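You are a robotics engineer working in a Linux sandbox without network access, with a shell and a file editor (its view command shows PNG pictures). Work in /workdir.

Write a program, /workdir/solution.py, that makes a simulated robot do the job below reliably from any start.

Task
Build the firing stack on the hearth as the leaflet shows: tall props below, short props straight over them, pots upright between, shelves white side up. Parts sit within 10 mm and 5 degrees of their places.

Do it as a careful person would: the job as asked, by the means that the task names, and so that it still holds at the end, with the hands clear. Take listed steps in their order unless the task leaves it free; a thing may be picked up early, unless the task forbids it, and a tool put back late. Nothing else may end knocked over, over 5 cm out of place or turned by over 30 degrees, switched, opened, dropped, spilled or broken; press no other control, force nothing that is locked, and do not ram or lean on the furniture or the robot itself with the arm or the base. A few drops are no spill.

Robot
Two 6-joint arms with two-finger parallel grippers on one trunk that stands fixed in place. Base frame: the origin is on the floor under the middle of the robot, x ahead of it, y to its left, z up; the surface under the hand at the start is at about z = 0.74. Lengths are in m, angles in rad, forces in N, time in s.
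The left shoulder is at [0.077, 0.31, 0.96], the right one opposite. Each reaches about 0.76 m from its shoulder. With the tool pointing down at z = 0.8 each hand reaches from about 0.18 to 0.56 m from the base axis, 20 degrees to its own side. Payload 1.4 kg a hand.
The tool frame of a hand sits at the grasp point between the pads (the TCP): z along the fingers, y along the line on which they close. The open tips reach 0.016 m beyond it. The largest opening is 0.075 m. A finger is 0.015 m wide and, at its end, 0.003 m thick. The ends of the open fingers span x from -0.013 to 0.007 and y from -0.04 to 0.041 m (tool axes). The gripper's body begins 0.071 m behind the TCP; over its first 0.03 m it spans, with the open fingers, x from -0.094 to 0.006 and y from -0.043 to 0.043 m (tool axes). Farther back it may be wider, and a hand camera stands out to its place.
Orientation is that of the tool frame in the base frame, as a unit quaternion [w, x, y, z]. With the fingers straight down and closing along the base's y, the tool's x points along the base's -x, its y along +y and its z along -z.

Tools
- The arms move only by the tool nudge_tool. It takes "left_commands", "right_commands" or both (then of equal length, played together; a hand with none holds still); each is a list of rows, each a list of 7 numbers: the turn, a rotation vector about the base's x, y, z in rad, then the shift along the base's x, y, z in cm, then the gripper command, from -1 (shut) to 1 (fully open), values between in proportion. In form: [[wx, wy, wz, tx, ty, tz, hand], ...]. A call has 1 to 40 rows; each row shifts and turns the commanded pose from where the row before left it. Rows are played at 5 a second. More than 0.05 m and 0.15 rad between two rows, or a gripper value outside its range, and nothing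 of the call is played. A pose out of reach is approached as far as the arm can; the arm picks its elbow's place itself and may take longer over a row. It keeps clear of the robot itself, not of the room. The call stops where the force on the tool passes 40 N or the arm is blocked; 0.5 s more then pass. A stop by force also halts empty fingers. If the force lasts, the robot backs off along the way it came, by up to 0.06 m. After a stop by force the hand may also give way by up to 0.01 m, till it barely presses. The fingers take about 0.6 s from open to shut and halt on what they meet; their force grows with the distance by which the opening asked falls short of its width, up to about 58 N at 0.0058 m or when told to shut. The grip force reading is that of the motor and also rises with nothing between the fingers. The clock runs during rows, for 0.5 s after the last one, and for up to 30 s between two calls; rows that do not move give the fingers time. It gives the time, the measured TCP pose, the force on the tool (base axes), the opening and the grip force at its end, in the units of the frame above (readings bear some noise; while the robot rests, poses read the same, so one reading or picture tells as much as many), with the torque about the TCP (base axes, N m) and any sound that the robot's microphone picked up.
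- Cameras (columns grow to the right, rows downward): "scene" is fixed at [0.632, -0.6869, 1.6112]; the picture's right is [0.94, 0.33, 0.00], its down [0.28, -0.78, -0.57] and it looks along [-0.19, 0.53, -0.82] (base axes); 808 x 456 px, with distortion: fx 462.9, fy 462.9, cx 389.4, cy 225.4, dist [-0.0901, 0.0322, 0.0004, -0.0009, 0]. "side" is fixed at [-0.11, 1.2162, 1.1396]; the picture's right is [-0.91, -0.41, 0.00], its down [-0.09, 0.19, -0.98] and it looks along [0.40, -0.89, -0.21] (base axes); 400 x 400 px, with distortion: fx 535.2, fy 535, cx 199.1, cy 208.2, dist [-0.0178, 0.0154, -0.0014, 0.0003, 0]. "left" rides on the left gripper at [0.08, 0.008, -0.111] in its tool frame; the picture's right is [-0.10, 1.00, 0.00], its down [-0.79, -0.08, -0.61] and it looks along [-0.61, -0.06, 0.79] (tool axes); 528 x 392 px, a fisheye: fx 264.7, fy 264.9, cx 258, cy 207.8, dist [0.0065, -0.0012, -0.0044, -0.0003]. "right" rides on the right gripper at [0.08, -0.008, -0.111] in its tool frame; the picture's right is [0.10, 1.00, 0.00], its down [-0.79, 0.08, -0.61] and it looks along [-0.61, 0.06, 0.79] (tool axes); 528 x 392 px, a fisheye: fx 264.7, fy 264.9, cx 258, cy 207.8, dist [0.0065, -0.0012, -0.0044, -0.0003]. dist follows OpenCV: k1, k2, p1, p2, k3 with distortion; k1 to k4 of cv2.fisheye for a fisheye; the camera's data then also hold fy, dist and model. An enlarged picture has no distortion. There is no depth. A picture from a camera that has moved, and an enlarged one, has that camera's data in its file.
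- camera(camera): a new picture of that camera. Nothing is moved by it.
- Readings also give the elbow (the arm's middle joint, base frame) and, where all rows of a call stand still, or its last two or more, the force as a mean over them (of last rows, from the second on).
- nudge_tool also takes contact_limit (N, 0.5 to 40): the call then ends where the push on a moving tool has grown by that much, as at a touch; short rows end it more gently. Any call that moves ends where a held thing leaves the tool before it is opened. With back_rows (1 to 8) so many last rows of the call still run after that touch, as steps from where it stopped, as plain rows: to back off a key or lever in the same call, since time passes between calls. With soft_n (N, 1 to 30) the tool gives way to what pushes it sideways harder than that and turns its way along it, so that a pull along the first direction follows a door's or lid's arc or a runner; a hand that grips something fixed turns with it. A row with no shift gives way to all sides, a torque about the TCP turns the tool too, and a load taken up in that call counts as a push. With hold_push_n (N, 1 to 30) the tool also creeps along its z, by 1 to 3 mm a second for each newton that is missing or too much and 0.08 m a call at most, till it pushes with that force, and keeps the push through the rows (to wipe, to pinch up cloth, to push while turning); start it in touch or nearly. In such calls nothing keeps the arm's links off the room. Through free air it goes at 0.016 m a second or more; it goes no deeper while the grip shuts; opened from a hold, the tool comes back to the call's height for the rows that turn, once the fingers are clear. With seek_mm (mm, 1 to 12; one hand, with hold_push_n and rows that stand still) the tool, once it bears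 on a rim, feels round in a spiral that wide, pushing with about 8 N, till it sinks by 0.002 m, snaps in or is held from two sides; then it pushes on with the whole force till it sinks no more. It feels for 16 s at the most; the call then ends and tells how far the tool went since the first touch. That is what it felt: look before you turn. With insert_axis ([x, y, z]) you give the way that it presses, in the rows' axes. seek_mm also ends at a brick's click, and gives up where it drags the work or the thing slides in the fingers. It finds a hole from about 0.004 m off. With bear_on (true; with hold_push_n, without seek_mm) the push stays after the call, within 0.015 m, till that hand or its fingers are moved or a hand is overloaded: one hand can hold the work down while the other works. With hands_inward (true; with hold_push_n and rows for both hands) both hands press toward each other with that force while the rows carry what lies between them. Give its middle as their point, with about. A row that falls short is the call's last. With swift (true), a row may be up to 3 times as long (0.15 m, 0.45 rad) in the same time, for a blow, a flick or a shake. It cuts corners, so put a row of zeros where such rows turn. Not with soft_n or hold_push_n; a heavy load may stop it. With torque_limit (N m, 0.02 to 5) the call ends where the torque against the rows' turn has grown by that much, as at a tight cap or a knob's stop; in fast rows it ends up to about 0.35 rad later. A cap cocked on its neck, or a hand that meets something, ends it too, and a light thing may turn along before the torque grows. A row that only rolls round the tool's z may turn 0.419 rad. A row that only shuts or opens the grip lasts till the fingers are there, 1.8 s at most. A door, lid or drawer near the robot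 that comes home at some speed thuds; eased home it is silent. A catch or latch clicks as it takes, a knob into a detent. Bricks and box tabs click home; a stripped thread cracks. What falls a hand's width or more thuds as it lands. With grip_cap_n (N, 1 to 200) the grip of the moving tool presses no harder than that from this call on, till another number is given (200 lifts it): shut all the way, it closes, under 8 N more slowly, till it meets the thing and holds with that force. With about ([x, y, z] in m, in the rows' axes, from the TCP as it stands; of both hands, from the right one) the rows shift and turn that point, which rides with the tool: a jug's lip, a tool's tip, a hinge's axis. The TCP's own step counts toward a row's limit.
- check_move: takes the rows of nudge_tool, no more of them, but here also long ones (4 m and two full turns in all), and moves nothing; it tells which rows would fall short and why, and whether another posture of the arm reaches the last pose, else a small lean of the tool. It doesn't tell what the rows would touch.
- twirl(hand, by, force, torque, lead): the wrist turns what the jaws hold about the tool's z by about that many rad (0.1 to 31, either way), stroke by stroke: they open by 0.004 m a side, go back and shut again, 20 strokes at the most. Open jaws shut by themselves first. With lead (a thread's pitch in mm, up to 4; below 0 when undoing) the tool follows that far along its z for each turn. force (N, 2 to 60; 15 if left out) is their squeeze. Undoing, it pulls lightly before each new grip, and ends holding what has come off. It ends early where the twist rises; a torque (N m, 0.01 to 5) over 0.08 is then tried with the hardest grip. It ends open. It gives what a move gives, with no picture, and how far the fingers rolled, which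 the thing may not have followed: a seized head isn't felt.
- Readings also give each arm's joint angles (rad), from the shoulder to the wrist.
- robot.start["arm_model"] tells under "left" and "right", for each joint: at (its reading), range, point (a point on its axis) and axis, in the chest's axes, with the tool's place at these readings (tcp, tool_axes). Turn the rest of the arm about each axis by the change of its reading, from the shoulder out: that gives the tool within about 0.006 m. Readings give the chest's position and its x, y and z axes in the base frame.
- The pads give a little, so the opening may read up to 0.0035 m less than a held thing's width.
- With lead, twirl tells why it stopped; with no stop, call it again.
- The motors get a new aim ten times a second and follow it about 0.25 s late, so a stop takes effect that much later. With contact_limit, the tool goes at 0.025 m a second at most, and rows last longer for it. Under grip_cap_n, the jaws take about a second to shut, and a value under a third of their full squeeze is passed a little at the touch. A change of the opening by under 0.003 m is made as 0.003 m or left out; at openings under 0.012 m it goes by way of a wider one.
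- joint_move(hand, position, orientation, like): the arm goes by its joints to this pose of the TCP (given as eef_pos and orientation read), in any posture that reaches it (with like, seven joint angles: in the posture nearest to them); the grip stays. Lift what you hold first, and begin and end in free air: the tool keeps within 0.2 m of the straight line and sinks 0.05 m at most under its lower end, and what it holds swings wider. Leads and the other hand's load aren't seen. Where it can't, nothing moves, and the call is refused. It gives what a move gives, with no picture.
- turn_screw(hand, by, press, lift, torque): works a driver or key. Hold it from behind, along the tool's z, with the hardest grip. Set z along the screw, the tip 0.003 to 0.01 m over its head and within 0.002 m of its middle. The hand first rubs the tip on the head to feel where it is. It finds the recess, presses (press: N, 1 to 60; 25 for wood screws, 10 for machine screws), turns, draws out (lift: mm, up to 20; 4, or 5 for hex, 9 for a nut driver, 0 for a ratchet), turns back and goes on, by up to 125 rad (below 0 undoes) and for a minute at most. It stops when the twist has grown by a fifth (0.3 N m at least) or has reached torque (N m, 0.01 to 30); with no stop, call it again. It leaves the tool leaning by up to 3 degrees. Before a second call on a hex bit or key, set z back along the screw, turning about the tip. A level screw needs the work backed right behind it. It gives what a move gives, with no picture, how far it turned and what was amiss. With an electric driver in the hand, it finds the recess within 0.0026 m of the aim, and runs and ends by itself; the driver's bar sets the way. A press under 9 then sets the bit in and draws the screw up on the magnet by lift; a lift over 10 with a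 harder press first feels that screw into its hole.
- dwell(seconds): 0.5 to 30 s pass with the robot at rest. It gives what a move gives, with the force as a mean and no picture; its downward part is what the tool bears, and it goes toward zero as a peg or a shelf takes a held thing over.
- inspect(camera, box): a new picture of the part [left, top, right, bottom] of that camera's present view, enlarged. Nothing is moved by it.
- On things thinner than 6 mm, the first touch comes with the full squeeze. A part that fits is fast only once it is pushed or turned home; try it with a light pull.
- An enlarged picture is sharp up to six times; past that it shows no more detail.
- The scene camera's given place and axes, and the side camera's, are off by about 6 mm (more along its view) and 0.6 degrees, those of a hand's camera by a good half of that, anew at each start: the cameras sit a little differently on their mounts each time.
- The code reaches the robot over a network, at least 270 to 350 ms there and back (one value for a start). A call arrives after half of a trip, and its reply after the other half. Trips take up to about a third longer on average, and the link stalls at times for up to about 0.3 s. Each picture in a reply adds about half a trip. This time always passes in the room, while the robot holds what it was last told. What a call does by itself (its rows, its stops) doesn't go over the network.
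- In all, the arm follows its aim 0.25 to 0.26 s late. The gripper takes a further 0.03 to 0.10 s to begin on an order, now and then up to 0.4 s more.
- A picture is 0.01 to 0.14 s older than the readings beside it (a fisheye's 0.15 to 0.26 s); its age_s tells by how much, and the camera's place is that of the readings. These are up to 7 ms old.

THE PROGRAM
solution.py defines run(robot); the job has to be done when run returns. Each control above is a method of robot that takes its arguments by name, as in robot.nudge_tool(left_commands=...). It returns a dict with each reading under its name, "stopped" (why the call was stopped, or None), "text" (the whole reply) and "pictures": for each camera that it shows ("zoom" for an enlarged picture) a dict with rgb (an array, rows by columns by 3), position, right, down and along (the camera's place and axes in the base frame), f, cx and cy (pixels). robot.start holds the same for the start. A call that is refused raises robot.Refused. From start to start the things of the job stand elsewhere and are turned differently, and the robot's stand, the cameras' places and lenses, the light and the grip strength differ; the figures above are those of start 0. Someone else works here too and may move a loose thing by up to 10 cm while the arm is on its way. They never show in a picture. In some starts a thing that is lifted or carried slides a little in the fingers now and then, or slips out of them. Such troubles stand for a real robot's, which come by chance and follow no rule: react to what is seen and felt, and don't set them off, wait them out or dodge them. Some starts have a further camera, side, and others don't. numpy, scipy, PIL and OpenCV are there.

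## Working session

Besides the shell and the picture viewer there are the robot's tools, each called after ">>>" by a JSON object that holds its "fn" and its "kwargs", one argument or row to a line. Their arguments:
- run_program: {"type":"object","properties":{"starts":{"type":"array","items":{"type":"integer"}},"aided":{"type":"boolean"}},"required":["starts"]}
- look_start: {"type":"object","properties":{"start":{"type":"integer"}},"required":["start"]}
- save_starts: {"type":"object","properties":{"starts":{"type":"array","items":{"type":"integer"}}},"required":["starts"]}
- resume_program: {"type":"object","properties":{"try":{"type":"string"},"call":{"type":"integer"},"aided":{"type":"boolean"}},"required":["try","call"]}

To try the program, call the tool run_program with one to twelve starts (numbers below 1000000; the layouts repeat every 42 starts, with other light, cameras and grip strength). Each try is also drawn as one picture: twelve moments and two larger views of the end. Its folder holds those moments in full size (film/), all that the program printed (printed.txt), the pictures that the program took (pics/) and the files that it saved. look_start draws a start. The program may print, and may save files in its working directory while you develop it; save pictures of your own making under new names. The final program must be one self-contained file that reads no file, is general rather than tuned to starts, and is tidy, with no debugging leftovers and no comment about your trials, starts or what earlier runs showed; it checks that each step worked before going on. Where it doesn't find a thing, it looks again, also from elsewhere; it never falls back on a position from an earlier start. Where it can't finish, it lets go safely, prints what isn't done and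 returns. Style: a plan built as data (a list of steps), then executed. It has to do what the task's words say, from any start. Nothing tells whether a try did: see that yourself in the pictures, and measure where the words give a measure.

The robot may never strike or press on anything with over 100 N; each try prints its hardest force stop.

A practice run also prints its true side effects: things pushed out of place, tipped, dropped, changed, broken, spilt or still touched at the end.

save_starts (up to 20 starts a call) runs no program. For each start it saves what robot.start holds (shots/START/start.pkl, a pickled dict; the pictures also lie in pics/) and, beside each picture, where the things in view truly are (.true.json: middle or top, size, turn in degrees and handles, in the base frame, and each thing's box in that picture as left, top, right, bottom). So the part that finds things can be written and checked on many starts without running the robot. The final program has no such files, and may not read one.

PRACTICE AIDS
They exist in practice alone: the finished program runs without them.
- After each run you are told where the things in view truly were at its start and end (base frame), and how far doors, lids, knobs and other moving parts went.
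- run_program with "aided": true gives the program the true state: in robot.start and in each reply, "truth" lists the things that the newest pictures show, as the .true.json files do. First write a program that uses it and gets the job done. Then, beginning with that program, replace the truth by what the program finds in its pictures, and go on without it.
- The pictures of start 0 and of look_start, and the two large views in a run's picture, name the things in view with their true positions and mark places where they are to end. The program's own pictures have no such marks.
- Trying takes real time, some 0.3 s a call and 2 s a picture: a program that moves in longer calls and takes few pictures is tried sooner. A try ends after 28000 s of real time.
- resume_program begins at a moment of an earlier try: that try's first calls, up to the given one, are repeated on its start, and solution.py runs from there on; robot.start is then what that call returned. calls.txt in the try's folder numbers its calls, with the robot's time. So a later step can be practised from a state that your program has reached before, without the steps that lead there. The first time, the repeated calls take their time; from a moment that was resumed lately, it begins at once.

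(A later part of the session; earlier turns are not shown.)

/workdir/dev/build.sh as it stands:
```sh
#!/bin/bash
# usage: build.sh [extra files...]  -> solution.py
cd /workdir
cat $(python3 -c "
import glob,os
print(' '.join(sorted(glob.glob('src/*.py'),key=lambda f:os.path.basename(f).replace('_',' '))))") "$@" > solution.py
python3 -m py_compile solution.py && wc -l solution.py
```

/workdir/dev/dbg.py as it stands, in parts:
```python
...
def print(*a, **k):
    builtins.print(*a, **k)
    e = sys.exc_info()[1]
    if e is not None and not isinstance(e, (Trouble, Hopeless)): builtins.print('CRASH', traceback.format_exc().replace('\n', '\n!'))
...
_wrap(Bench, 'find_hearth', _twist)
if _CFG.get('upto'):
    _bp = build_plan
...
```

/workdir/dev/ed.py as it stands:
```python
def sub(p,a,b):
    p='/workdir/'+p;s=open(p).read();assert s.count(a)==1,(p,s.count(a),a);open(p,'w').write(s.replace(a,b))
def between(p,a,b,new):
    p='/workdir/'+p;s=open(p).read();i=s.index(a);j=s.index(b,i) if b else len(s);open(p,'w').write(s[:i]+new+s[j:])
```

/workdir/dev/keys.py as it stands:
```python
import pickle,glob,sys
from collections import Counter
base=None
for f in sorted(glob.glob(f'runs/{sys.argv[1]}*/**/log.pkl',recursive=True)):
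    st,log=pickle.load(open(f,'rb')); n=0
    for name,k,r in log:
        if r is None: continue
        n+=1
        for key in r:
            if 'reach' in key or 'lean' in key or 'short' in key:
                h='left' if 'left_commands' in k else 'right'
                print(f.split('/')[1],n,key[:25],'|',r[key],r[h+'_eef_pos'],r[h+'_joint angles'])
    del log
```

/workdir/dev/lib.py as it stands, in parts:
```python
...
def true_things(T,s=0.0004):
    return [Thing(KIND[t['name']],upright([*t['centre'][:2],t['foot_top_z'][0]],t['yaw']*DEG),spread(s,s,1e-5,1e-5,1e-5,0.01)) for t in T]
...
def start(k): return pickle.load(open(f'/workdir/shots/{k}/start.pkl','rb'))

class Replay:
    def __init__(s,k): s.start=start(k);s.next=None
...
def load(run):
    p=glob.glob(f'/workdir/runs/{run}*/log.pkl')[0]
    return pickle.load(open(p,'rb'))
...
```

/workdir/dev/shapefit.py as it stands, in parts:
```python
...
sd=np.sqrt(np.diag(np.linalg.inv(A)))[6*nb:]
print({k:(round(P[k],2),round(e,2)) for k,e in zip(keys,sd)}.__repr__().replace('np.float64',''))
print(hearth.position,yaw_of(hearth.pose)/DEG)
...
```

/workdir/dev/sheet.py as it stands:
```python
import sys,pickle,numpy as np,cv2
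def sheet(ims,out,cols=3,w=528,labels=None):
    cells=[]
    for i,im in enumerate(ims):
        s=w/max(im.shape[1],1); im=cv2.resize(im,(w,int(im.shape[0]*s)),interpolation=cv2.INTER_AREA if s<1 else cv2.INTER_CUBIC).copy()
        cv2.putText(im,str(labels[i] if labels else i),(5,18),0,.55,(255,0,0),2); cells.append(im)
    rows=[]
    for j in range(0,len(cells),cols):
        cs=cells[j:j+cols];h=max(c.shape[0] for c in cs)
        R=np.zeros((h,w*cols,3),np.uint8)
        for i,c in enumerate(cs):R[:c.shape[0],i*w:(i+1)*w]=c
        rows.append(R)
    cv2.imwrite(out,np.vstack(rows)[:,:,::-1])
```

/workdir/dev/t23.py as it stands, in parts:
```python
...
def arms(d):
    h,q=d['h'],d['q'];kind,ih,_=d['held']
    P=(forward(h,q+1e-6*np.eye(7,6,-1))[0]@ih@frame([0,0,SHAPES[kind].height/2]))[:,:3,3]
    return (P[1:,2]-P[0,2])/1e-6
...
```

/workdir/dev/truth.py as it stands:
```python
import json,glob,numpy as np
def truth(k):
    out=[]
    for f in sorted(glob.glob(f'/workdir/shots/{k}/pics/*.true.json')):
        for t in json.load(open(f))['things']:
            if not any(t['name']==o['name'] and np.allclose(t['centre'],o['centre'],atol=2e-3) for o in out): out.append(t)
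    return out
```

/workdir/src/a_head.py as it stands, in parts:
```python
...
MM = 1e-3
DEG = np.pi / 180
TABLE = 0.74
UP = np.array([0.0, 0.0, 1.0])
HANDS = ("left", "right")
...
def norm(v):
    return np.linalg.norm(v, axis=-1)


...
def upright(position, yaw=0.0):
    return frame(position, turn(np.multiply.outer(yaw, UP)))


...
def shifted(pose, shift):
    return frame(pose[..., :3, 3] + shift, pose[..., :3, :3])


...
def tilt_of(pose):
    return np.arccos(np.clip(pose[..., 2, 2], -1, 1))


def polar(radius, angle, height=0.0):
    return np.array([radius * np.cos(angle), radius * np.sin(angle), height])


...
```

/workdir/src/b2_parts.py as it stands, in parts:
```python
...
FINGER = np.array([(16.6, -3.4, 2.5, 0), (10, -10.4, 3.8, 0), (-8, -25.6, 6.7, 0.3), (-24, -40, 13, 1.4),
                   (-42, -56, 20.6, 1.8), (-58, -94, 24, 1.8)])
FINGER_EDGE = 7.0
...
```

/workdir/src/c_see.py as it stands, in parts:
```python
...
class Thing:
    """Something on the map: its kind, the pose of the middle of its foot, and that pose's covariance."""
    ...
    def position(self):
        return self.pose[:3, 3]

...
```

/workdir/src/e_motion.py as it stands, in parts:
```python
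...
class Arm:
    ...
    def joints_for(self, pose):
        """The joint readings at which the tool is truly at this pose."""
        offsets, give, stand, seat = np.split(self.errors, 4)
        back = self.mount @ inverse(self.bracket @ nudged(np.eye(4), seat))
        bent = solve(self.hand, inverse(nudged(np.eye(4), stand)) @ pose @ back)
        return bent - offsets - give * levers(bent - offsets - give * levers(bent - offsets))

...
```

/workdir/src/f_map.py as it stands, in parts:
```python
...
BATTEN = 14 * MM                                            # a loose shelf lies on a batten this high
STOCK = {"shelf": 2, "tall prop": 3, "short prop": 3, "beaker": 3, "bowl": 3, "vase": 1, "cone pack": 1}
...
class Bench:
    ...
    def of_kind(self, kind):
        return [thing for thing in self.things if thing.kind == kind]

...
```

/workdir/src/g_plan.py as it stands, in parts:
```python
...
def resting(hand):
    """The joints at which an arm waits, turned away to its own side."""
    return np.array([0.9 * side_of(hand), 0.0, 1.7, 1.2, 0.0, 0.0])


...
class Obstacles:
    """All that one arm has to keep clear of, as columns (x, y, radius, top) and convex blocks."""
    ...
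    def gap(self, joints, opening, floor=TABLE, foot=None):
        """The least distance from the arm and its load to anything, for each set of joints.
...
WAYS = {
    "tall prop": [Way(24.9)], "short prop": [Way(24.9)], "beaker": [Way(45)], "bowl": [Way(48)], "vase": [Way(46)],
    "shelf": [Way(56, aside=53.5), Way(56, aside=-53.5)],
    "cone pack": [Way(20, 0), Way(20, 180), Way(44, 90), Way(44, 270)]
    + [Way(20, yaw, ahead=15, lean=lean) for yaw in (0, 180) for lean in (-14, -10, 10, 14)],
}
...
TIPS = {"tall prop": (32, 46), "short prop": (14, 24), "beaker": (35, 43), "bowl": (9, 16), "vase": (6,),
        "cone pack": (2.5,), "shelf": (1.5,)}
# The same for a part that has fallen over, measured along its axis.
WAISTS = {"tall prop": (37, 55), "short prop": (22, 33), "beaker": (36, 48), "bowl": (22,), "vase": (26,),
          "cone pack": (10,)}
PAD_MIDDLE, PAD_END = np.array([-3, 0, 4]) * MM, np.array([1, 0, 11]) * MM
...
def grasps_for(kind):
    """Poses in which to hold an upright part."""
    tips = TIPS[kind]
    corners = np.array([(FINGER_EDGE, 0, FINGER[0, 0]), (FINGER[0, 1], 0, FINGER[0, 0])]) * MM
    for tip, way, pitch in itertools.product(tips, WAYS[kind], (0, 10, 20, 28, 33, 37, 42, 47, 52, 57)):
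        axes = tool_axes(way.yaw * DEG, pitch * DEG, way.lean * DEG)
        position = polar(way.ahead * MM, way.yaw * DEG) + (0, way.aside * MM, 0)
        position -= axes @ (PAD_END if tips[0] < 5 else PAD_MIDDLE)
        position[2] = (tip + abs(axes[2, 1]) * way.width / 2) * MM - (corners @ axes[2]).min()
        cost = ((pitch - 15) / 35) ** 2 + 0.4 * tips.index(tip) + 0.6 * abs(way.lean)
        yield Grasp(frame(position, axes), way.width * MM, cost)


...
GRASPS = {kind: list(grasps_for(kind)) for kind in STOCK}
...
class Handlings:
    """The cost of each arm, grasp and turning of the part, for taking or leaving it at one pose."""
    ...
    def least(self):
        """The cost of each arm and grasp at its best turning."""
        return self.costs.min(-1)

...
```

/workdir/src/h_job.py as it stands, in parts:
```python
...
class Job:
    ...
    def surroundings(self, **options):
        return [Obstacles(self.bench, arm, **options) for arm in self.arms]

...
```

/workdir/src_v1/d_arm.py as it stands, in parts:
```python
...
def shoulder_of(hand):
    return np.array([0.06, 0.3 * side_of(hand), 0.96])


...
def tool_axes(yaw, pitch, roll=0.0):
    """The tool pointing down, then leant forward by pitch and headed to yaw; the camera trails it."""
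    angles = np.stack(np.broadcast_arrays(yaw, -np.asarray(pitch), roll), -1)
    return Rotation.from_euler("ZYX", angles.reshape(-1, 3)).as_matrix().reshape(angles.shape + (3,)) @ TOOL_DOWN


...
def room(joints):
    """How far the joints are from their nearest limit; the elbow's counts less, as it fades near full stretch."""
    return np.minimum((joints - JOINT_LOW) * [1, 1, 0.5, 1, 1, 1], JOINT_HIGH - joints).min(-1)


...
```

```bash
cd /workdir; python3 dev/sum.py 025 | grep -v "FOUND cpu [0-9]*$\|SEARCH\|GAUGE" | uniq -c | cut -c6-200; python3 dev/keys.py 025 | cut -c1-300; df -h /workdir | tail -1
```

```text
 1 == 025_start42
 1   > FORGET beaker [305.1 -16.8 770. ] err[ 1.4 51.   0. ] tilt 0.0/0
 1   > set a beaker at 60 degrees, 0 mm over the hearth: a beaker is not where it was
 1   > FOUND cpu 43 ('beaker', [304.0, -67.0, 770.0], 'err[0.6 0.3 0. ] tilt 0.0/0', '')
 1      DONE short prop off [ 3.4  1.9 -0.  -0.  -0.   0. ]
 1      DONE bowl off [-2.7 -2.6  0.  -0.   0.   0. ]
 1    END calls 525 pics 156 filled 16 cpu 80 worst 3.9
 1 == 025_start43
 1   > set a tall prop at 240 degrees, 0 mm over the hearth: the tall prop is not in the left hand
 1   > FOUND cpu 45 ('tall prop', [513.0, 370.0, 778.0], 'err[ 0.5 -0.9  0.5] tilt 0.0/0', '')
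 1      short prop left load slid [  1.3  -0.4 -13.6  -0.4   0.1   0. ] err[ 0.4 -0.4  0.9] tilt 0.6/0
 1      DONE bowl off [ 3.2  3.3  0.  -0.   0.   0. ]
 1    END calls 594 pics 158 filled 16 cpu 82 worst 4.6
 1 == 025_start44
 1    END calls 545 pics 152 filled 16 cpu 71 worst 2.6
 1 == 025_start45
 1   > FOUND cpu 38 ('vase', [523.0, -496.0, 771.0], 'err[-2.1  2.1  0. ] tilt 0.0/0', '')
 1    TAKE cone pack left pitch 20/20 tilt 0/0 cost 4.6 -> bench [287.  271.9 740. ]
 1   > FORGET short prop [353.1 139.6 762.5] err[-29.5 -81.3   0.5] tilt 0.0/0
 1   > set a short prop at 120 degrees, 85 mm over the hearth: a short prop is not where it was
 1   > FOUND cpu 73 ('short prop', [385.0, 219.0, 763.0], 'err[-0.3 -0.8  0.5] tilt 0.0/0', '')
 1      DONE bowl off [ 4.7  1.6  0.  -0.   0.  -0. ]
 1    END calls 576 pics 167 filled 16 cpu 95 worst 5.0
 1 == 025_start46
 1   > FORGET bowl [531.8 429.7 756. ] err[ 70.3 -47.9   0. ] tilt 0.0/0
 1   > set a bowl at 180 degrees, 85 mm over the hearth: the bowl is not seen where it should be
 1   > FOUND cpu 83 ('bowl', [462.0, 478.0, 756.0], 'err[-0.3 -0.6 -0. ] tilt 0.0/0', '')
 1      shelf left load slid [ 3.1 -1.2  1.  -0.2  0.1  0.8] err[ 0.1  0.1 -1.4] tilt 0.9/1
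 1    TAKE cone pack left pitch 10/10 tilt 0/0 cost 2.5 -> bench [341.1 139.9 740. ]
 1    END calls 578 pics 165 filled 16 cpu 99 worst 2.7
 1 == 025_start47
 1    END calls 529 pics 152 filled 16 cpu 69 worst 3.2
 1 == 025_start48
 1      DONE bowl off [ 2.9 -3.6  0.  -0.   0.  -0. ]
 1    END calls 538 pics 152 filled 16 cpu 66 worst 4.6
 1 == 025_start49
 1   > FORGET cone pack [402.8 109.6 765. ] err[ 1.9 -1.4  0. ] tilt 0.0/0 yaw 92/92.0
 1   > set a tall prop at 0 degrees, 0 mm over the hearth: a cone pack is not where it was
 1   > FOUND cpu 45 ('cone pack', [402.0, 110.0, 765.0], 'err[ 1.6 -1.1  0. ] tilt 0.0/0 yaw 92/92.0', '')
 1   > FORGET beaker [ 649.6 -517.4  770. ] err[ -8.3 -47.6   0. ] tilt 0.0/0
 1   > set a beaker at 60 degrees, 0 mm over the hearth: the beaker is not seen where it should be
 1   > FOUND cpu 66 ('beaker', [658.0, -467.0, 770.0], 'err[-0.6  2.3  0. ] tilt 0.0/0', '')
 1      DONE bowl off [ 4.3 -2.8  0.  -0.   0.   0. ]
 1      DONE cone pack off [ 3.3 -1.3 -0.  -0.   0.  -0.8]
 1    END calls 561 pics 160 filled 16 cpu 100 worst 5.1
 1 == 025_start50
 1    END calls 524 pics 152 filled 16 cpu 75 worst 2.8
 1 == 025_start51
 1      DONE bowl off [ 3.8 -3.5  0.  -0.   0.   0. ]
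 1      DONE bowl off [ 3.1 -2.8  0.  -0.   0.   0. ]
 1    TAKE cone pack left pitch 20/20 tilt 0/0 cost 2.7 -> bench [400.3  24.4 740. ]
 1   > FORGET vase [ 698.6 -277.5  771. ] err[-31.   69.1   0. ] tilt 0.0/0
 1   > set a vase at 270 degrees, 140 mm over the hearth: the vase is not seen where it should be
 1   > FOUND cpu 84 ('vase', [729.0, -347.0, 771.0], 'err[0.4 0.8 0. ] tilt 0.0/0', '')
 1    END calls 611 pics 164 filled 16 cpu 87 worst 5.2
 1 == 025_start52
 1    TAKE beaker right pitch 20/20 tilt 0/0 cost 1.9 -> bench [ 445.8 -259.7  740. ]
 1      DONE bowl off [ 2.2 -3.1  0.   0.   0.  -0. ]
 1      DONE bowl off [ 4.7  2.1  0.  -0.  -0.  -0. ]
 1      DONE bowl off [ 4.8 -2.2  0.  -0.   0.   0. ]
 1   > FORGET vase [ 748.6 -177.6  771. ] err[-1.7  0.5  0. ] tilt 0.0/0
 1   > set a vase at 270 degrees, 140 mm over the hearth: no way was found to grasp the vase
 1   > FOUND cpu 82 ('vase', [750.0, -177.0, 771.0], 'err[-0.4  1.3  0. ] tilt 0.0/0', '')
 1   > FORGET vase [ 749.9 -176.7  771. ] err[-0.4  1.3  0. ] tilt 0.0/0
 1   > set a vase at 270 degrees, 140 mm over the hearth: no way was found to grasp the vase
 1   > FOUND cpu 97 ('vase', [750.0, -177.0, 771.0], 'err[-0.2  1.2  0. ] tilt 0.0/0', '')
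 1   > FORGET vase [ 750.1 -176.8  771. ] err[-0.2  1.2  0. ] tilt 0.0/0
 1   > set a vase at 270 degrees, 140 mm over the hearth: no way was found to grasp the vase
 1   > FOUND cpu 113 ('vase', [750.0, -177.0, 771.0], 'err[-0.3  1.   0. ] tilt 0.0/0', '')
 1   > FORGET vase [ 750. -177.  771.] err[-0.3  1.   0. ] tilt 0.0/0
 1   > set a vase at 270 degrees, 140 mm over the hearth: no way was found to grasp the vase
 1   > FOUND cpu 128 ('vase', [751.0, -177.0, 771.0], 'err[0.3 1.4 0. ] tilt 0.0/0', '')
 1   > FORGET vase [ 750.6 -176.6  771. ] err[0.3 1.4 0. ] tilt 0.0/0
 1   > set a vase at 270 degrees, 140 mm over the hearth: no way was found to grasp the vase
 1   > FOUND cpu 144 ('vase', [751.0, -177.0, 771.0], 'err[0.7 1.5 0. ] tilt 0.0/0', '')
 1   > FORGET vase [ 751.  -176.5  771. ] err[0.7 1.5 0. ] tilt 0.0/0
 1   > set a vase at 270 degrees, 140 mm over the hearth: no way was found to grasp the vase
 1   > FOUND cpu 159 ('vase', [750.0, -177.0, 771.0], 'err[0.1 1.1 0. ] tilt 0.0/0', '')
 1   > FORGET vase [ 750.4 -176.9  771. ] err[0.1 1.1 0. ] tilt 0.0/0
 1   > set a vase at 270 degrees, 140 mm over the hearth: no way was found to grasp the vase
 1   > FOUND cpu 175 ('vase', [750.0, -177.0, 771.0], 'err[-0.   1.2  0. ] tilt 0.0/0', '')
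 1   > FORGET vase [ 750.3 -176.8  771. ] err[-0.   1.2  0. ] tilt 0.0/0
 1   > set a vase at 270 degrees, 140 mm over the hearth: no way was found to grasp the vase
 1   > FOUND cpu 191 ('vase', [750.0, -178.0, 771.0], 'err[-0.4  0.2  0. ] tilt 0.0/0', '')
 1   > FORGET vase [ 749.9 -177.9  771. ] err[-0.4  0.2  0. ] tilt 0.0/0
 1   > set a vase at 270 degrees, 140 mm over the hearth: no way was found to grasp the vase
 1   > FOUND cpu 206 ('vase', [750.0, -177.0, 771.0], 'err[-0.  1.  0.] tilt 0.0/0', '')
 1   > FORGET vase [ 750.2 -177.   771. ] err[-0.  1.  0.] tilt 0.0/0
 1   > set a vase at 270 degrees, 140 mm over the hearth: no way was found to grasp the vase
 1   > FOUND cpu 222 ('vase', [749.0, -178.0, 771.0], 'err[-0.9  0.1  0. ] tilt 0.0/0', '')
 1   > FORGET vase [ 749.4 -178.   771. ] err[-0.9  0.1  0. ] tilt 0.0/0
 1   > set a vase at 270 degrees, 140 mm over the hearth: no way was found to grasp the vase
 1   > FOUND cpu 239 ('vase', [750.0, -177.0, 771.0], 'err[-0.2  1.4  0. ] tilt 0.0/0', '')
 1   > FORGET vase [ 750.1 -176.6  771. ] err[-0.2  1.4  0. ] tilt 0.0/0
 1   > set a vase at 270 degrees, 140 mm over the hearth: no way was found to grasp the vase
 1   > Not done:
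 1    END calls 638 pics 182 filled 15 cpu 240 worst 5.3
 1 == 025_start54
 1      beaker left load slid [-0.   0.  -0.   0.1  0.  -0. ] err[-2.1  0.9 -0.4] tilt 0.9/4
 1      DONE beaker off [ 2.9  2.2  0.   0.   0.  -0. ]
 1      DONE bowl off [ 3.6  2.4  0.  -0.   0.  -0. ]
 1   > FORGET bowl [401.3 435.3 756. ] err[21.2 87.6  0. ] tilt 0.0/0
 1   > set a bowl at 180 degrees, 85 mm over the hearth: the bowl is not seen where it should be
 1   > FOUND cpu 68 ('bowl', [381.0, 348.0, 756.0], 'err[-0.   0.3  0. ] tilt 0.0/0', '')
 1    END calls 548 pics 157 filled 16 cpu 79 worst 4.3
/dev/vda        252G  9.6G   72G  12% /
```

```bash
cd /workdir; cat dev/t17.py; f=$(find runs/025_start52 -name log.txt); grep "GAUGE\|SURVEY\|^TAKE" $f | cut -c1-200; grep -h "SURVEY\|^TAKE vase" $(find runs/0*_start10 -name "log.txt" -o -name printed.txt) | cut -c1-200
```

```text
from lib import *
H=np.load('hearths.npy')
def setup(k):
    J=Job(Replay(k));B=J.bench;B.hearth=Thing('hearth',upright([H[k,1],H[k,2],TABLE]));B.things=[B.hearth]+true_things(truth(k))
    B.things.append(Thing('leaflet',pickle.load(open('leaflets.pkl','rb')).get(k,upright([H[k,1]+.25,H[k,2]+.05,TABLE]))))
    B.battens=[s.position for s in B.of_kind('shelf')]
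    for a in J.arms:a.joints=resting(a.hand)
    J.search=lambda:None
    return J
def do(J,m,out,tag):
    a=m.arm;goal=m.part.pose@m.hold;B=J.bench
    for o in J.arms:
        if o is not a:o.joints=resting(o.hand)
    O=Obstacles(B,a,but=[m.part]);g=[O.gap(a.joints_for(p)[None],m.opening,foot=carry(z,m.part.shape.corners)[:,2].min())[0]*1e3 for p,z in ((goal,m.part.pose),(m.end@m.grasp.pose,m.end))]
    rr=''
    try:
        L=Obstacles(B,a).route(goal,m.opening);a.joints=a.joints_for(goal);a.held=m.part;a.in_hand=inverse(m.grasp.pose);B.things.remove(m.part)
        L=Obstacles(B,a).route(m.end@m.grasp.pose,m.grasp.width)
    except Trouble as e: rr=' NOROUTE%d'%bool(a.held)
    if a.held: B.things.append(m.part)
    a.held=None;a.joints=a.joints_for(m.end@m.grasp.pose);m.part.pose=m.end
    if not tag and m.end[2,3]<0.77: tag='RELAY '
    pit=lambda T:(180-tilt_of(T)/DEG)*np.sign(1e-9-T[2,0])
    if tag or rr or min(g)<5: out.append(f"{tag}{m.part.kind}{a.hand[0].upper()} p{pit(goal):.0f}/{pit(m.end@m.grasp.pose):.0f} g{g[0]:.0f}/{g[1]:.0f} c{m.cost:.0f}{rr}")
if __name__=='__main__':
  for k in map(int,sys.argv[1:]):
    J=setup(k);out=[];t0=time.time();last=None
    for pl in STACK:
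        if not J.loose(pl.kind): out.append('none '+pl.kind);continue
        try:
            if pl.kind!=last:
                for _ in range(3):
                    m=J.hemmed_in()
                    if not m:break
                    do(J,m,out,'EARLY ')
            last=pl.kind
            for _ in range(4):
                do(J,J.choose(pl),out,'')
                if J.is_filled(pl):break
            else: out.append('FAIL loop')
        except Trouble as e: out.append('FAIL '+str(e))
    print(k,'%.0fs'%(time.time()-t0),' | '.join(out),flush=True)
GAUGE left before [609.1  33.5 740. ] -0.2 after [595.8  40.3 740. ] 0.6 offsets [ 0.3 -0.1  0.2  3.1 -2.4  7. ]
SURVEY lacking [] hearth [595.8  40.3 740. ] 0.6 leaflet [(array([244.9, -57.6,   0. ]), 7)] mounts [0.6 0.2 1.1] [-4.2 -0.3  9.5]
TAKE tall prop left pitch 47/47 tilt 0/0 cost 1.1 at [490.3 132.7 740. ] cpu 31
TAKE tall prop left pitch 28/28 tilt 0/0 cost 0.3 at [534.5 241.  740. ] cpu 33
TAKE tall prop left pitch 37/37 tilt 0/0 cost 0.6 at [439.2 267.5 740. ] cpu 35
TAKE beaker right pitch 20/20 tilt 0/0 cost 1.9 at [ 528.5 -318.7  740. ] cpu 37
TAKE beaker left pitch 47/47 tilt 0/0 cost 1.9 at [ 446.3 -260.8  740. ] cpu 40
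TAKE beaker right pitch 52/52 tilt 0/0 cost 2.1 at [ 688.9 -429.7  740. ] cpu 42
TAKE beaker right pitch 47/47 tilt 0/0 cost 1.5 at [ 664.9 -307.6  740. ] cpu 43
TAKE shelf left pitch 33/33 tilt 0/0 cost 1.8 at [670.1 247.4 754. ] cpu 47
TAKE short prop left pitch 47/47 tilt 0/0 cost 1.3 at [ 441.  -107.2  740. ] cpu 49
TAKE short prop left pitch 28/28 tilt 0/0 cost 0.5 at [427.  164.1 740. ] cpu 51
TAKE short prop right pitch 42/42 tilt 0/0 cost 1.2 at [472.9   3.7 740. ] cpu 53
TAKE bowl left pitch 42/42 tilt 0/0 cost 1.0 at [639.1 483.9 740. ] cpu 56
TAKE bowl right pitch 52/52 tilt 0/0 cost 2.3 at [ 472.5 -428.9  740. ] cpu 58
TAKE bowl left pitch 37/37 tilt 0/0 cost 1.5 at [475.8 346.1 740. ] cpu 60
TAKE shelf right pitch 52/52 tilt 0/0 cost 2.5 at [ 592.  -170.2  754. ] cpu 63
TAKE cone pack left pitch 37/37 tilt 0/0 cost 1.7 at [487.1 409.5 740. ] cpu 65
```

```bash
cd /workdir/dev; cat > t51.py <<'EOF'
from lib import *
st,L=load('025_start52')
V=[k for n,k,r in L if n=='view']
def job(k):
    J=Job.__new__(Job); R=type('R',(),{'start':st})()
    J.__init__(R); B=J.bench
    B.things=[Thing(a,b) for a,b in k['things']]; B.hearth=B.of_kind('hearth')[0]
    for a in J.arms: a.joints=resting(a.hand)
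    return J
for idx in (18,len(V)-1):
    J=job(V[idx]); B=J.bench
    vs=B.of_kind('vase') or [Thing(a,b) for a,b in V[idx]['missed']]
    v=vs[0]; print(idx,v.position,[ (t.kind,t.position[:2]) for t in B.things if norm(t.position[:2]-v.position[:2])<.2])
    for name,S in (('all',J.surroundings(but=[v])),('none',J.surroundings(but=B.parts))):
        Hn=Handlings(S,'vase',v.pose,True); print(name,Hn.least.round(1))
    a=J.arms[1]; O=Obstacles(B,a,but=[v]); 
    for g,T in zip(Hn.grasps,Hn.tools):
        j=a.joints_for(T); r=room(j); r2=room(a.joints_for(shifted(T,0.04*UP))); gap=O.gap(j,np.full(len(j),0.059),foot=TABLE)
        ok=np.flatnonzero(r>0)
        print('pitch %.0f'%(180-tilt_of(g.pose)/DEG),[(int(i*10),round(r[i],2),round(r2[i],2),round(gap[i]*1e3)) for i in ok])
EOF
python3 t51.py 2>&1 | sed 's/np.float64//g' | cut -c1-260
```

```text
18 [ 0.7485 -0.1771  0.74  ] [('shelf', array([ 0.5922, -0.1705])), ('leaflet', array([ 0.8407, -0.0173])), ('vase', array([ 0.7485, -0.1771])), ('beaker', array([ 0.6648, -0.3073]))]
all [[inf inf inf inf inf inf inf inf inf inf]
 [inf inf inf inf inf inf inf inf inf inf]]
none [[inf inf inf inf inf inf inf inf inf inf]
 [inf inf inf inf inf inf inf inf inf inf]]
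pitch 0 []
pitch 10 []
pitch 20 []
pitch 28 []
pitch 33 []
pitch 37 []
pitch 42 []
pitch 47 []
pitch 52 []
pitch 57 [(0, (0.12), (0.12), -33), (10, (0.14), (0.14), -33), (20, (0.12), (0.12), -33), (30, (0.05), (0.05), -24), (350, (0.04), (0.05), -33)]
149 [ 0.7494 -0.178   0.74  ] [('leaflet', array([ 0.8407, -0.0173]))]
all [[inf inf inf inf inf inf inf inf inf inf]
 [inf inf inf inf inf inf inf inf inf inf]]
none [[inf inf inf inf inf inf inf inf inf inf]
 [inf inf inf inf inf inf inf inf inf inf]]
pitch 0 []
pitch 10 []
pitch 20 []
pitch 28 []
pitch 33 []
pitch 37 []
pitch 42 []
pitch 47 []
pitch 52 []
pitch 57 [(0, (0.11), (0.12), -9), (10, (0.13), (0.14), -9), (20, (0.11), (0.12), -9), (30, (0.04), (0.05), -9), (350, (0.04), (0.04), -9)]
```

```bash
cd /workdir/dev; cat > t52.py <<'EOF'
from lib import *
from t17 import setup
import t17
J=Job(Replay(0)); B=J.bench
a=J.arms[1]
print('far things in layouts')
far={}
for k in range(40):
    for t in true_things(truth(k)):
        d=min(norm(t.position[:2]-shoulder_of(h)[:2]) for h in HANDS); far.setdefault(t.kind,[]).append((round(d,3),k))
for kind in far: print(kind,[(float(d),k) for d,k in sorted(far[kind])[::-1][:6]])
for kind in STOCK:
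    out=[]
    for d in np.arange(0.62,0.80,0.01):
        pose=upright((0.06+d,-0.3,TABLE+BATTEN*(kind=='shelf')))
        H=Handlings([Obstacles(B,a)],kind,pose,True)
        g=H.least.argmin()
        if np.isfinite(H.least.min()): out.append(f"{d:.2f}:{H.least.min():.1f}@{180-tilt_of(H.grasps[g].pose)/DEG:.0f}")
    print(kind,*out)
EOF
python3 t52.py
```

```text
far things in layouts
tall prop [(0.473, 10), (0.461, 1), (0.458, 1), (0.453, 10), (0.45, 9), (0.444, 7)]
beaker [(0.701, 20), (0.691, 4), (0.661, 19), (0.648, 6), (0.636, 7), (0.63, 10)]
shelf [(0.61, 10), (0.593, 12), (0.589, 36), (0.573, 38), (0.567, 25), (0.564, 7)]
short prop [(0.496, 10), (0.485, 12), (0.462, 7), (0.462, 6), (0.454, 36), (0.454, 36)]
bowl [(0.686, 21), (0.671, 38), (0.67, 5), (0.661, 1), (0.658, 33), (0.654, 3)]
vase [(0.694, 10), (0.646, 1), (0.633, 9), (0.624, 37), (0.59, 22), (0.589, 32)]
cone pack [(0.655, 37), (0.65, 29), (0.615, 36), (0.603, 17), (0.601, 38), (0.597, 33)]
shelf 0.62:0.9@37 0.63:0.9@37 0.64:1.0@42 0.65:1.1@42 0.66:1.1@47 0.67:1.2@47 0.68:1.3@52 0.69:1.4@52 0.70:1.5@52
tall prop 0.62:0.4@37 0.63:0.4@42 0.64:0.5@42 0.65:0.5@47 0.66:0.6@47 0.67:0.7@52 0.68:0.8@52 0.69:1.0@57 0.70:1.1@57 0.71:2.7@57
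short prop 0.62:0.4@37 0.63:0.5@42 0.64:0.5@42 0.65:0.6@47 0.66:0.6@47 0.67:0.8@47 0.68:0.9@52 0.69:1.3@52 0.70:1.6@57 0.71:3.4@57
beaker 0.62:0.4@37 0.63:0.4@42 0.64:0.5@42 0.65:0.5@47 0.66:0.6@47 0.67:0.7@52 0.68:0.8@52 0.69:0.9@57 0.70:1.1@57 0.71:2.7@57
bowl 0.62:0.4@37 0.63:0.5@42 0.64:0.5@42 0.65:0.6@47 0.66:0.6@47 0.67:0.8@47 0.68:1.1@52 0.69:1.5@52
vase 0.62:0.4@37 0.63:0.5@42 0.64:0.5@42 0.65:0.6@47 0.66:0.7@47 0.67:0.9@47 0.68:2.2@52 0.69:2.6@52
cone pack 0.62:0.8@37 0.63:0.9@42 0.64:0.9@42 0.65:1.0@47 0.66:1.0@47 0.67:1.2@47 0.68:2.4@47
```

```bash
cd /workdir; cp -r src /tmp/src_before_far; cat > /tmp/e1.py <<'EOF'
import sys; sys.path.insert(0,'dev')
from ed import *
sub('src/g_plan.py','''# The same for a part that has fallen over, measured along its axis.
''','''# At the end of its reach the hand has to lean far, and so to hold the part high, or its camera would meet the bench.
FAR_TIPS = {"tall prop": 55, "short prop": 32, "beaker": 46, "bowl": 21, "vase": 22}
# Where to hold a part that has fallen over, measured along its axis.
''')
sub('src/g_plan.py','''    tips = TIPS[kind]
    corners = np.array([(FINGER_EDGE, 0, FINGER[0, 0]), (FINGER[0, 1], 0, FINGER[0, 0])]) * MM
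    for tip, way, pitch in itertools.product(tips, WAYS[kind], (0, 10, 20, 28, 33, 37, 42, 47, 52, 57)):
        axes = tool_axes(way.yaw * DEG, pitch * DEG, way.lean * DEG)
        position = polar(way.ahead * MM, way.yaw * DEG) + (0, way.aside * MM, 0)
        position -= axes @ (PAD_END if tips[0] < 5 else PAD_MIDDLE)
        position[2] = (tip + abs(axes[2, 1]) * way.width / 2) * MM - (corners @ axes[2]).min()
        cost = ((pitch - 15) / 35) ** 2 + 0.4 * tips.index(tip) + 0.6 * abs(way.lean)
''','''    holds = [(tip, pitch, PAD_END if tip < 5 else PAD_MIDDLE, 0.4 * rank) for rank, tip in enumerate(TIPS[kind])
             for pitch in (0, 10, 20, 28, 33, 37, 42, 47, 50, 53, 57)]
    holds += [(FAR_TIPS[kind], pitch, PAD_END, 2.0) for pitch in (53, 56, 58, 61, 64) if kind in FAR_TIPS]
    corners = np.array([(FINGER_EDGE, 0, FINGER[0, 0]), (FINGER[0, 1], 0, FINGER[0, 0])]) * MM
    for (tip, pitch, pad, cost), way in itertools.product(holds, WAYS[kind]):
        axes = tool_axes(way.yaw * DEG, pitch * DEG, way.lean * DEG)
        position = polar(way.ahead * MM, way.yaw * DEG) + (0, way.aside * MM, 0) - axes @ pad
        position[2] = (tip + abs(axes[2, 1]) * way.width / 2) * MM - (corners @ axes[2]).min()
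        cost += ((pitch - 15) / 35) ** 2 + 0.6 * abs(way.lean)
''')
EOF
python3 /tmp/e1.py; cd dev; cat >> t52.py <<'EOF'
for yaw in range(0,180,15):
    out=[]
    for d in np.arange(0.56,0.72,0.01):
        H=Handlings([Obstacles(B,a)],'cone pack',upright((0.06+d,-0.3,TABLE),yaw*DEG),True)
        if np.isfinite(H.least.min()): out.append(f"{d:.2f}:{H.least.min():.0f}")
    print(yaw,*out)
print(start(0)['arm_model']['right'])
EOF
python3 t52.py | tail -20 | cut -c1-900
```

```text
shelf 0.62:0.9@37 0.63:0.9@37 0.64:1.0@42 0.65:1.1@42 0.66:1.1@47 0.67:1.2@47 0.68:1.3@50 0.69:1.4@53 0.70:1.5@53 0.71:2.5@53
tall prop 0.62:0.4@37 0.63:0.4@42 0.64:0.5@42 0.65:0.5@47 0.66:0.6@47 0.67:0.7@50 0.68:0.8@53 0.69:1.0@57 0.70:1.1@57 0.71:2.1@61 0.72:2.2@64 0.73:2.7@64
short prop 0.62:0.4@37 0.63:0.5@42 0.64:0.5@42 0.65:0.6@47 0.66:0.6@47 0.67:0.7@50 0.68:0.9@50 0.69:1.2@53 0.70:1.6@57 0.71:2.3@58 0.72:3.4@61
beaker 0.62:0.4@37 0.63:0.4@42 0.64:0.5@42 0.65:0.5@47 0.66:0.6@47 0.67:0.7@50 0.68:0.8@53 0.69:0.9@57 0.70:1.1@57 0.71:2.1@61 0.72:2.4@61 0.73:2.9@64
bowl 0.62:0.4@37 0.63:0.5@42 0.64:0.5@42 0.65:0.6@47 0.66:0.6@47 0.67:0.8@47 0.68:1.0@50 0.69:1.4@53 0.70:2.4@56 0.71:3.7@56
vase 0.62:0.4@37 0.63:0.5@42 0.64:0.5@42 0.65:0.6@47 0.66:0.7@47 0.67:0.9@47 0.68:1.2@50 0.69:1.9@53 0.70:2.3@56 0.71:3.6@56
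cone pack 0.62:0.8@37 0.63:0.9@42 0.64:0.9@42 0.65:1.0@47 0.66:1.0@47 0.67:1.2@47 0.68:1.5@50 0.69:2.6@50
0 0.56:1 0.57:1 0.58:1 0.59:1 0.60:1 0.61:1 0.62:1 0.63:1 0.64:1 0.65:1 0.66:1 0.67:1 0.68:1 0.69:3
15 0.56:1 0.57:1 0.58:1 0.59:1 0.60:1 0.61:1 0.62:1 0.63:1 0.64:1 0.65:1 0.66:1 0.67:1 0.68:2 0.69:3
30 0.56:1 0.57:1 0.58:1 0.59:1 0.60:1 0.61:1 0.62:1 0.63:1 0.64:1 0.65:1 0.66:2 0.67:2 0.68:3 0.69:7
45 0.56:1 0.57:1 0.58:1 0.59:1 0.60:1 0.61:1 0.62:1 0.63:2 0.64:2 0.65:2 0.66:3 0.67:4 0.68:6
60 0.56:1 0.57:1 0.58:1 0.59:1 0.60:1 0.61:1 0.62:1 0.63:1 0.64:1 0.65:1 0.66:2 0.67:4 0.68:14 0.69:50
75 0.56:1 0.57:1 0.58:1 0.59:1 0.60:1 0.61:1 0.62:1 0.63:1 0.64:1 0.65:1 0.66:1 0.67:1 0.68:2 0.69:14
90 0.56:1 0.57:1 0.58:1 0.59:1 0.60:1 0.61:1 0.62:1 0.63:1 0.64:1 0.65:1 0.66:1 0.67:1 0.68:1 0.69:3
105 0.56:1 0.57:1 0.58:1 0.59:1 0.60:1 0.61:1 0.62:1 0.63:1 0.64:1 0.65:1 0.66:1 0.67:1 0.68:2 0.69:14
120 0.56:1 0.57:1 0.58:1 0.59:1 0.60:1 0.61:1 0.62:1 0.63:1 0.64:1 0.65:1 0.66:2 0.67:4 0.68:14 0.69:50
135 0.56:1 0.57:1 0.58:1 0.59:1 0.60:1 0.61:1 0.62:1 0.63:2 0.64:2 0.65:2 0.66:3 0.67:4 0.68:6
150 0.56:1 0.57:1 0.58:1 0.59:1 0.60:1 0.61:1 0.62:1 0.63:1 0.64:1 0.65:1 0.66:2 0.67:2 0.68:3 0.69:7
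165 0.56:1 0.57:1 0.58:1 0.59:1 0.60:1 0.61:1 0.62:1 0.63:1 0.64:1 0.65:1 0.66:1 0.67:1 0.68:2 0.69:3
{'at': [0.44139, 0.10821, 0.0, 1.54863, 1.48021, 1.56504, 0.4386], 'range': [[-2.58309, 3.01942], [-1.53589, 2.05949], [0.0, 0.0], [0.03491, 3.05433], [-1.53589, 1.53589], [0.03491, 3.10669], [-2.05949, 2.05949]], 'point': [[0.06, -0.3, -0.0409], [0.0781, -0.2914, 0.0], [0.0781, -0.2914, 0.0], [0.1038, -0.2793, 0.2625], [0.3292, -0.1728, 0.3012], [0.3652, -0.1558, 0.2273], [0.3296, -0.1724, 0.1919]], 'axis': [[0.0, 0.0, 1.0], [-0.4272, 0.9041, 0.0], [0.0, 0.0, 0.0], [-0.4272, 0.9041, 0.0], [-0.4272, 0.9041, 0.0], [-0.9041, -0.4272, -0.0045], [0.0017, 0.0071, -1.0]], 'slides': [False, False, False, False, False, False, False], 'tcp': [0.2858, -0.1716, 0.0608], 'tool_axes': [[-1.0, -0.0028, -0.0017], [-0.0028, 1.0, 0.0071], [0.0017, 0.0071, -1.0]]}
```

```bash
cd /workdir; cat > /tmp/e1.py <<'EOF'
import sys; sys.path.insert(0,'dev')
from ed import *
sub('dev/dbg.py',"twist=0","twist=0, far_first=True")
sub('dev/dbg.py',"if _CFG.get('upto'):","""if _CFG.get('far_first'):
    for _k in FAR_TIPS:
        for _g in GRASPS[_k][-5:]: _g.cost -= 4.5
if _CFG.get('upto'):""")
EOF
python3 /tmp/e1.py; dev/build.sh dev/dbg.py; cd dev; python3 t17.py 10 20 4 21 38 5 1 36 | cut -c1-250
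```

```text
2043 solution.py
10 10s RELAY beakerR p20/20 g35/35 c1
20 11s 
4 13s RELAY cone packL p10/10 g8/8 c3
21 10s 
38 12s RELAY cone packL p33/33 g8/8 c3
5 11s 
1 9s 
36 15s EARLY cone packL p36/36 g4/5 c15
```

>>> {"fn": "run_program", "kwargs": {
  "starts": [52,62,63],
  "aided": true
}}

```text
start 52: the program ran to its end; ended at 1312 s after 639 calls; force stops 0; side effects: none; picture: runs/026_start52/film.png
truly, at the start (base frame, m): tall kiln prop middle [0.485, 0.144, 0.777], turned 78.0 degrees; raw blue beaker middle [0.656, -0.3, 0.77], turned 97.0 degrees; tall kiln prop middle [0.53, 0.251, 0.777], turned -83.0 degrees; raw blue beaker middle [0.518, -0.308, 0.77], turned -115.0 degrees; tall kiln prop middle [0.435, 0.279, 0.777], turned -106.0 degrees; raw blue beaker middle [0.678, -0.423, 0.77], turned 73.0 degrees; kiln shelf middle [0.668, 0.257, 0.759], turned -77.0 degrees; short kiln prop middle [0.422, 0.176, 0.762], turned 89.0 degrees; raw pink bowl middle [0.472, 0.357, 0.756], turned 178.0 degrees; short kiln prop middle [0.466, 0.015, 0.762], turned 43.0 degrees; raw pink bowl middle [0.638, 0.493, 0.756], turned -94.0 degrees; short kiln prop middle [0.433, -0.096, 0.762], turned -85.0 degrees; raw pink bowl middle [0.461, -0.42, 0.756], turned 54.0 degrees; kiln shelf middle [0.584, -0.161, 0.759], turned -93.0 degrees; raw green vase middle [0.742, -0.17, 0.771], turned -85.0 degrees; cone pack middle [0.485, 0.42, 0.765], turned 65.0 degrees
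truly, at the end (base frame, m): tall kiln prop middle [0.563, 0.096, 0.817], turned 78.0 degrees; raw blue beaker middle [0.619, 0.098, 0.81], turned 79.0 degrees; tall kiln prop middle [0.643, 0.049, 0.817], turned -92.0 degrees; raw blue beaker middle [0.618, 0.005, 0.81], turned -104.0 degrees; tall kiln prop middle [0.563, 0.002, 0.817], turned -135.0 degrees; raw blue beaker middle [0.537, 0.053, 0.81], turned 94.0 degrees; kiln shelf middle [0.587, 0.049, 0.86], turned -86.0 degrees; short kiln prop middle [0.645, 0.049, 0.887], turned 80.0 degrees; raw pink bowl middle [0.539, 0.047, 0.881], turned 148.0 degrees; short kiln prop middle [0.565, 0.003, 0.887], turned 54.0 degrees; raw pink bowl middle [0.616, 0.096, 0.881], turned -104.0 degrees; short kiln prop middle [0.564, 0.097, 0.887], turned -64.0 degrees; raw pink bowl middle [0.619, 0.004, 0.881], turned 85.0 degrees; kiln shelf middle [0.59, 0.052, 0.915], turned -83.0 degrees; raw green vase middle [0.591, -0.003, 0.951], turned -64.0 degrees; cone pack middle [0.591, 0.103, 0.945], turned 0.0 degrees
END calls 639 pics 187 filled 16 cpu 200

start 62: the program ran to its end; ended at 1467 s after 650 calls; force stops 0; side effects: none; picture: runs/026_start62/film.png
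truly, at the start (base frame, m): tall kiln prop middle [0.381, 0.118, 0.777], turned -96.0 degrees; raw blue beaker middle [0.369, -0.231, 0.77], turned -86.0 degrees; tall kiln prop middle [0.329, 0.158, 0.777], turned -57.0 degrees; raw blue beaker middle [0.475, -0.292, 0.77], turned 128.0 degrees; tall kiln prop middle [0.408, 0.316, 0.777], turned 168.0 degrees; raw blue beaker middle [0.755, -0.206, 0.77], turned 3.0 degrees; kiln shelf middle [0.544, 0.239, 0.759], turned -71.0 degrees; short kiln prop middle [0.328, 0.212, 0.762], turned -73.0 degrees; raw pink bowl middle [0.576, 0.53, 0.756], turned 86.0 degrees; short kiln prop middle [0.357, -0.051, 0.762], turned 79.0 degrees; raw pink bowl middle [0.396, 0.455, 0.756], turned 40.0 degrees; short kiln prop middle [0.379, -0.129, 0.762], turned -96.0 degrees; raw pink bowl middle [0.629, -0.404, 0.756], turned 112.0 degrees; kiln shelf middle [0.505, -0.139, 0.759], turned -96.0 degrees; raw green vase middle [0.399, -0.374, 0.771], turned 86.0 degrees; cone pack middle [0.574, 0.393, 0.765], turned -30.0 degrees
truly, at the end (base frame, m): tall kiln prop middle [0.544, 0.05, 0.817], turned -94.0 degrees; raw blue beaker middle [0.518, 0.096, 0.81], turned -35.0 degrees; tall kiln prop middle [0.462, 0.097, 0.817], turned -75.0 degrees; raw blue beaker middle [0.436, 0.051, 0.81], turned -13.0 degrees; tall kiln prop middle [0.463, 0.002, 0.817], turned 129.0 degrees; raw blue beaker middle [0.518, 0.002, 0.81], turned 5.0 degrees; kiln shelf middle [0.488, 0.05, 0.86], turned -79.0 degrees; short kiln prop middle [0.464, 0.004, 0.887], turned -103.0 degrees; raw pink bowl middle [0.516, 0.095, 0.881], turned 25.0 degrees; short kiln prop middle [0.46, 0.099, 0.887], turned 101.0 degrees; raw pink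 bowl middle [0.396, 0.455, 0.756], turned 40.0 degrees; short kiln prop middle [0.546, 0.049, 0.887], turned -74.0 degrees; raw pink bowl middle [0.519, 0.004, 0.881], turned 134.0 degrees; kiln shelf middle [0.505, -0.139, 0.759], turned -96.0 degrees; raw green vase middle [0.399, -0.374, 0.771], turned 86.0 degrees; cone pack middle [0.574, 0.393, 0.765], turned -30.0 degrees
END calls 650 pics 206 filled 12 cpu 311

start 63: the program ran to its end; ended at 1080 s after 560 calls; force stops 0; side effects: none; picture: runs/026_start63/film.png
truly, at the start (base frame, m): tall kiln prop middle [0.35, 0.094, 0.777], turned 95.0 degrees; raw blue beaker middle [0.644, -0.227, 0.77], turned -151.0 degrees; tall kiln prop middle [0.323, 0.2, 0.777], turned -101.0 degrees; raw blue beaker middle [0.543, -0.438, 0.77], turned 36.0 degrees; tall kiln prop middle [0.393, 0.28, 0.777], turned 108.0 degrees; raw blue beaker middle [0.353, -0.254, 0.77], turned 112.0 degrees; kiln shelf middle [0.562, 0.23, 0.759], turned -76.0 degrees; short kiln prop middle [0.427, 0.219, 0.762], turned 24.0 degrees; raw pink bowl middle [0.492, 0.458, 0.756], turned 17.0 degrees; short kiln prop middle [0.33, -0.01, 0.762], turned -86.0 degrees; raw pink bowl middle [0.665, 0.385, 0.756], turned -116.0 degrees; short kiln prop middle [0.384, -0.046, 0.762], turned 92.0 degrees; raw pink bowl middle [0.745, -0.269, 0.756], turned -101.0 degrees; kiln shelf middle [0.499, -0.219, 0.759], turned -91.0 degrees; raw green vase middle [0.397, -0.367, 0.771], turned 53.0 degrees; cone pack middle [0.34, 0.372, 0.765], turned -40.0 degrees
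truly, at the end (base frame, m): tall kiln prop middle [0.544, 0.051, 0.817], turned 105.0 degrees; raw blue beaker middle [0.517, 0.003, 0.81], turned -162.0 degrees; tall kiln prop middle [0.463, 0.097, 0.817], turned -112.0 degrees; raw blue beaker middle [0.436, 0.051, 0.81], turned 26.0 degrees; tall kiln prop middle [0.462, 0.003, 0.817], turned 88.0 degrees; raw blue beaker middle [0.52, 0.098, 0.81], turned 172.0 degrees; kiln shelf middle [0.487, 0.049, 0.86], turned -87.0 degrees; short kiln prop middle [0.461, 0.096, 0.887], turned 3.0 degrees; raw pink bowl middle [0.437, 0.048, 0.881], turned 15.0 degrees; short kiln prop middle [0.545, 0.052, 0.887], turned -66.0 degrees; raw pink bowl middle [0.518, 0.096, 0.881], turned -136.0 degrees; short kiln prop middle [0.464, 0.002, 0.887], turned 92.0 degrees; raw pink bowl middle [0.519, 0.004, 0.881], turned -100.0 degrees; kiln shelf middle [0.488, 0.049, 0.915], turned -72.0 degrees; raw green vase middle [0.488, -0.003, 0.951], turned 103.0 degrees; cone pack middle [0.488, 0.105, 0.945], turned 0.0 degrees
END calls 560 pics 157 filled 16 cpu 107
```

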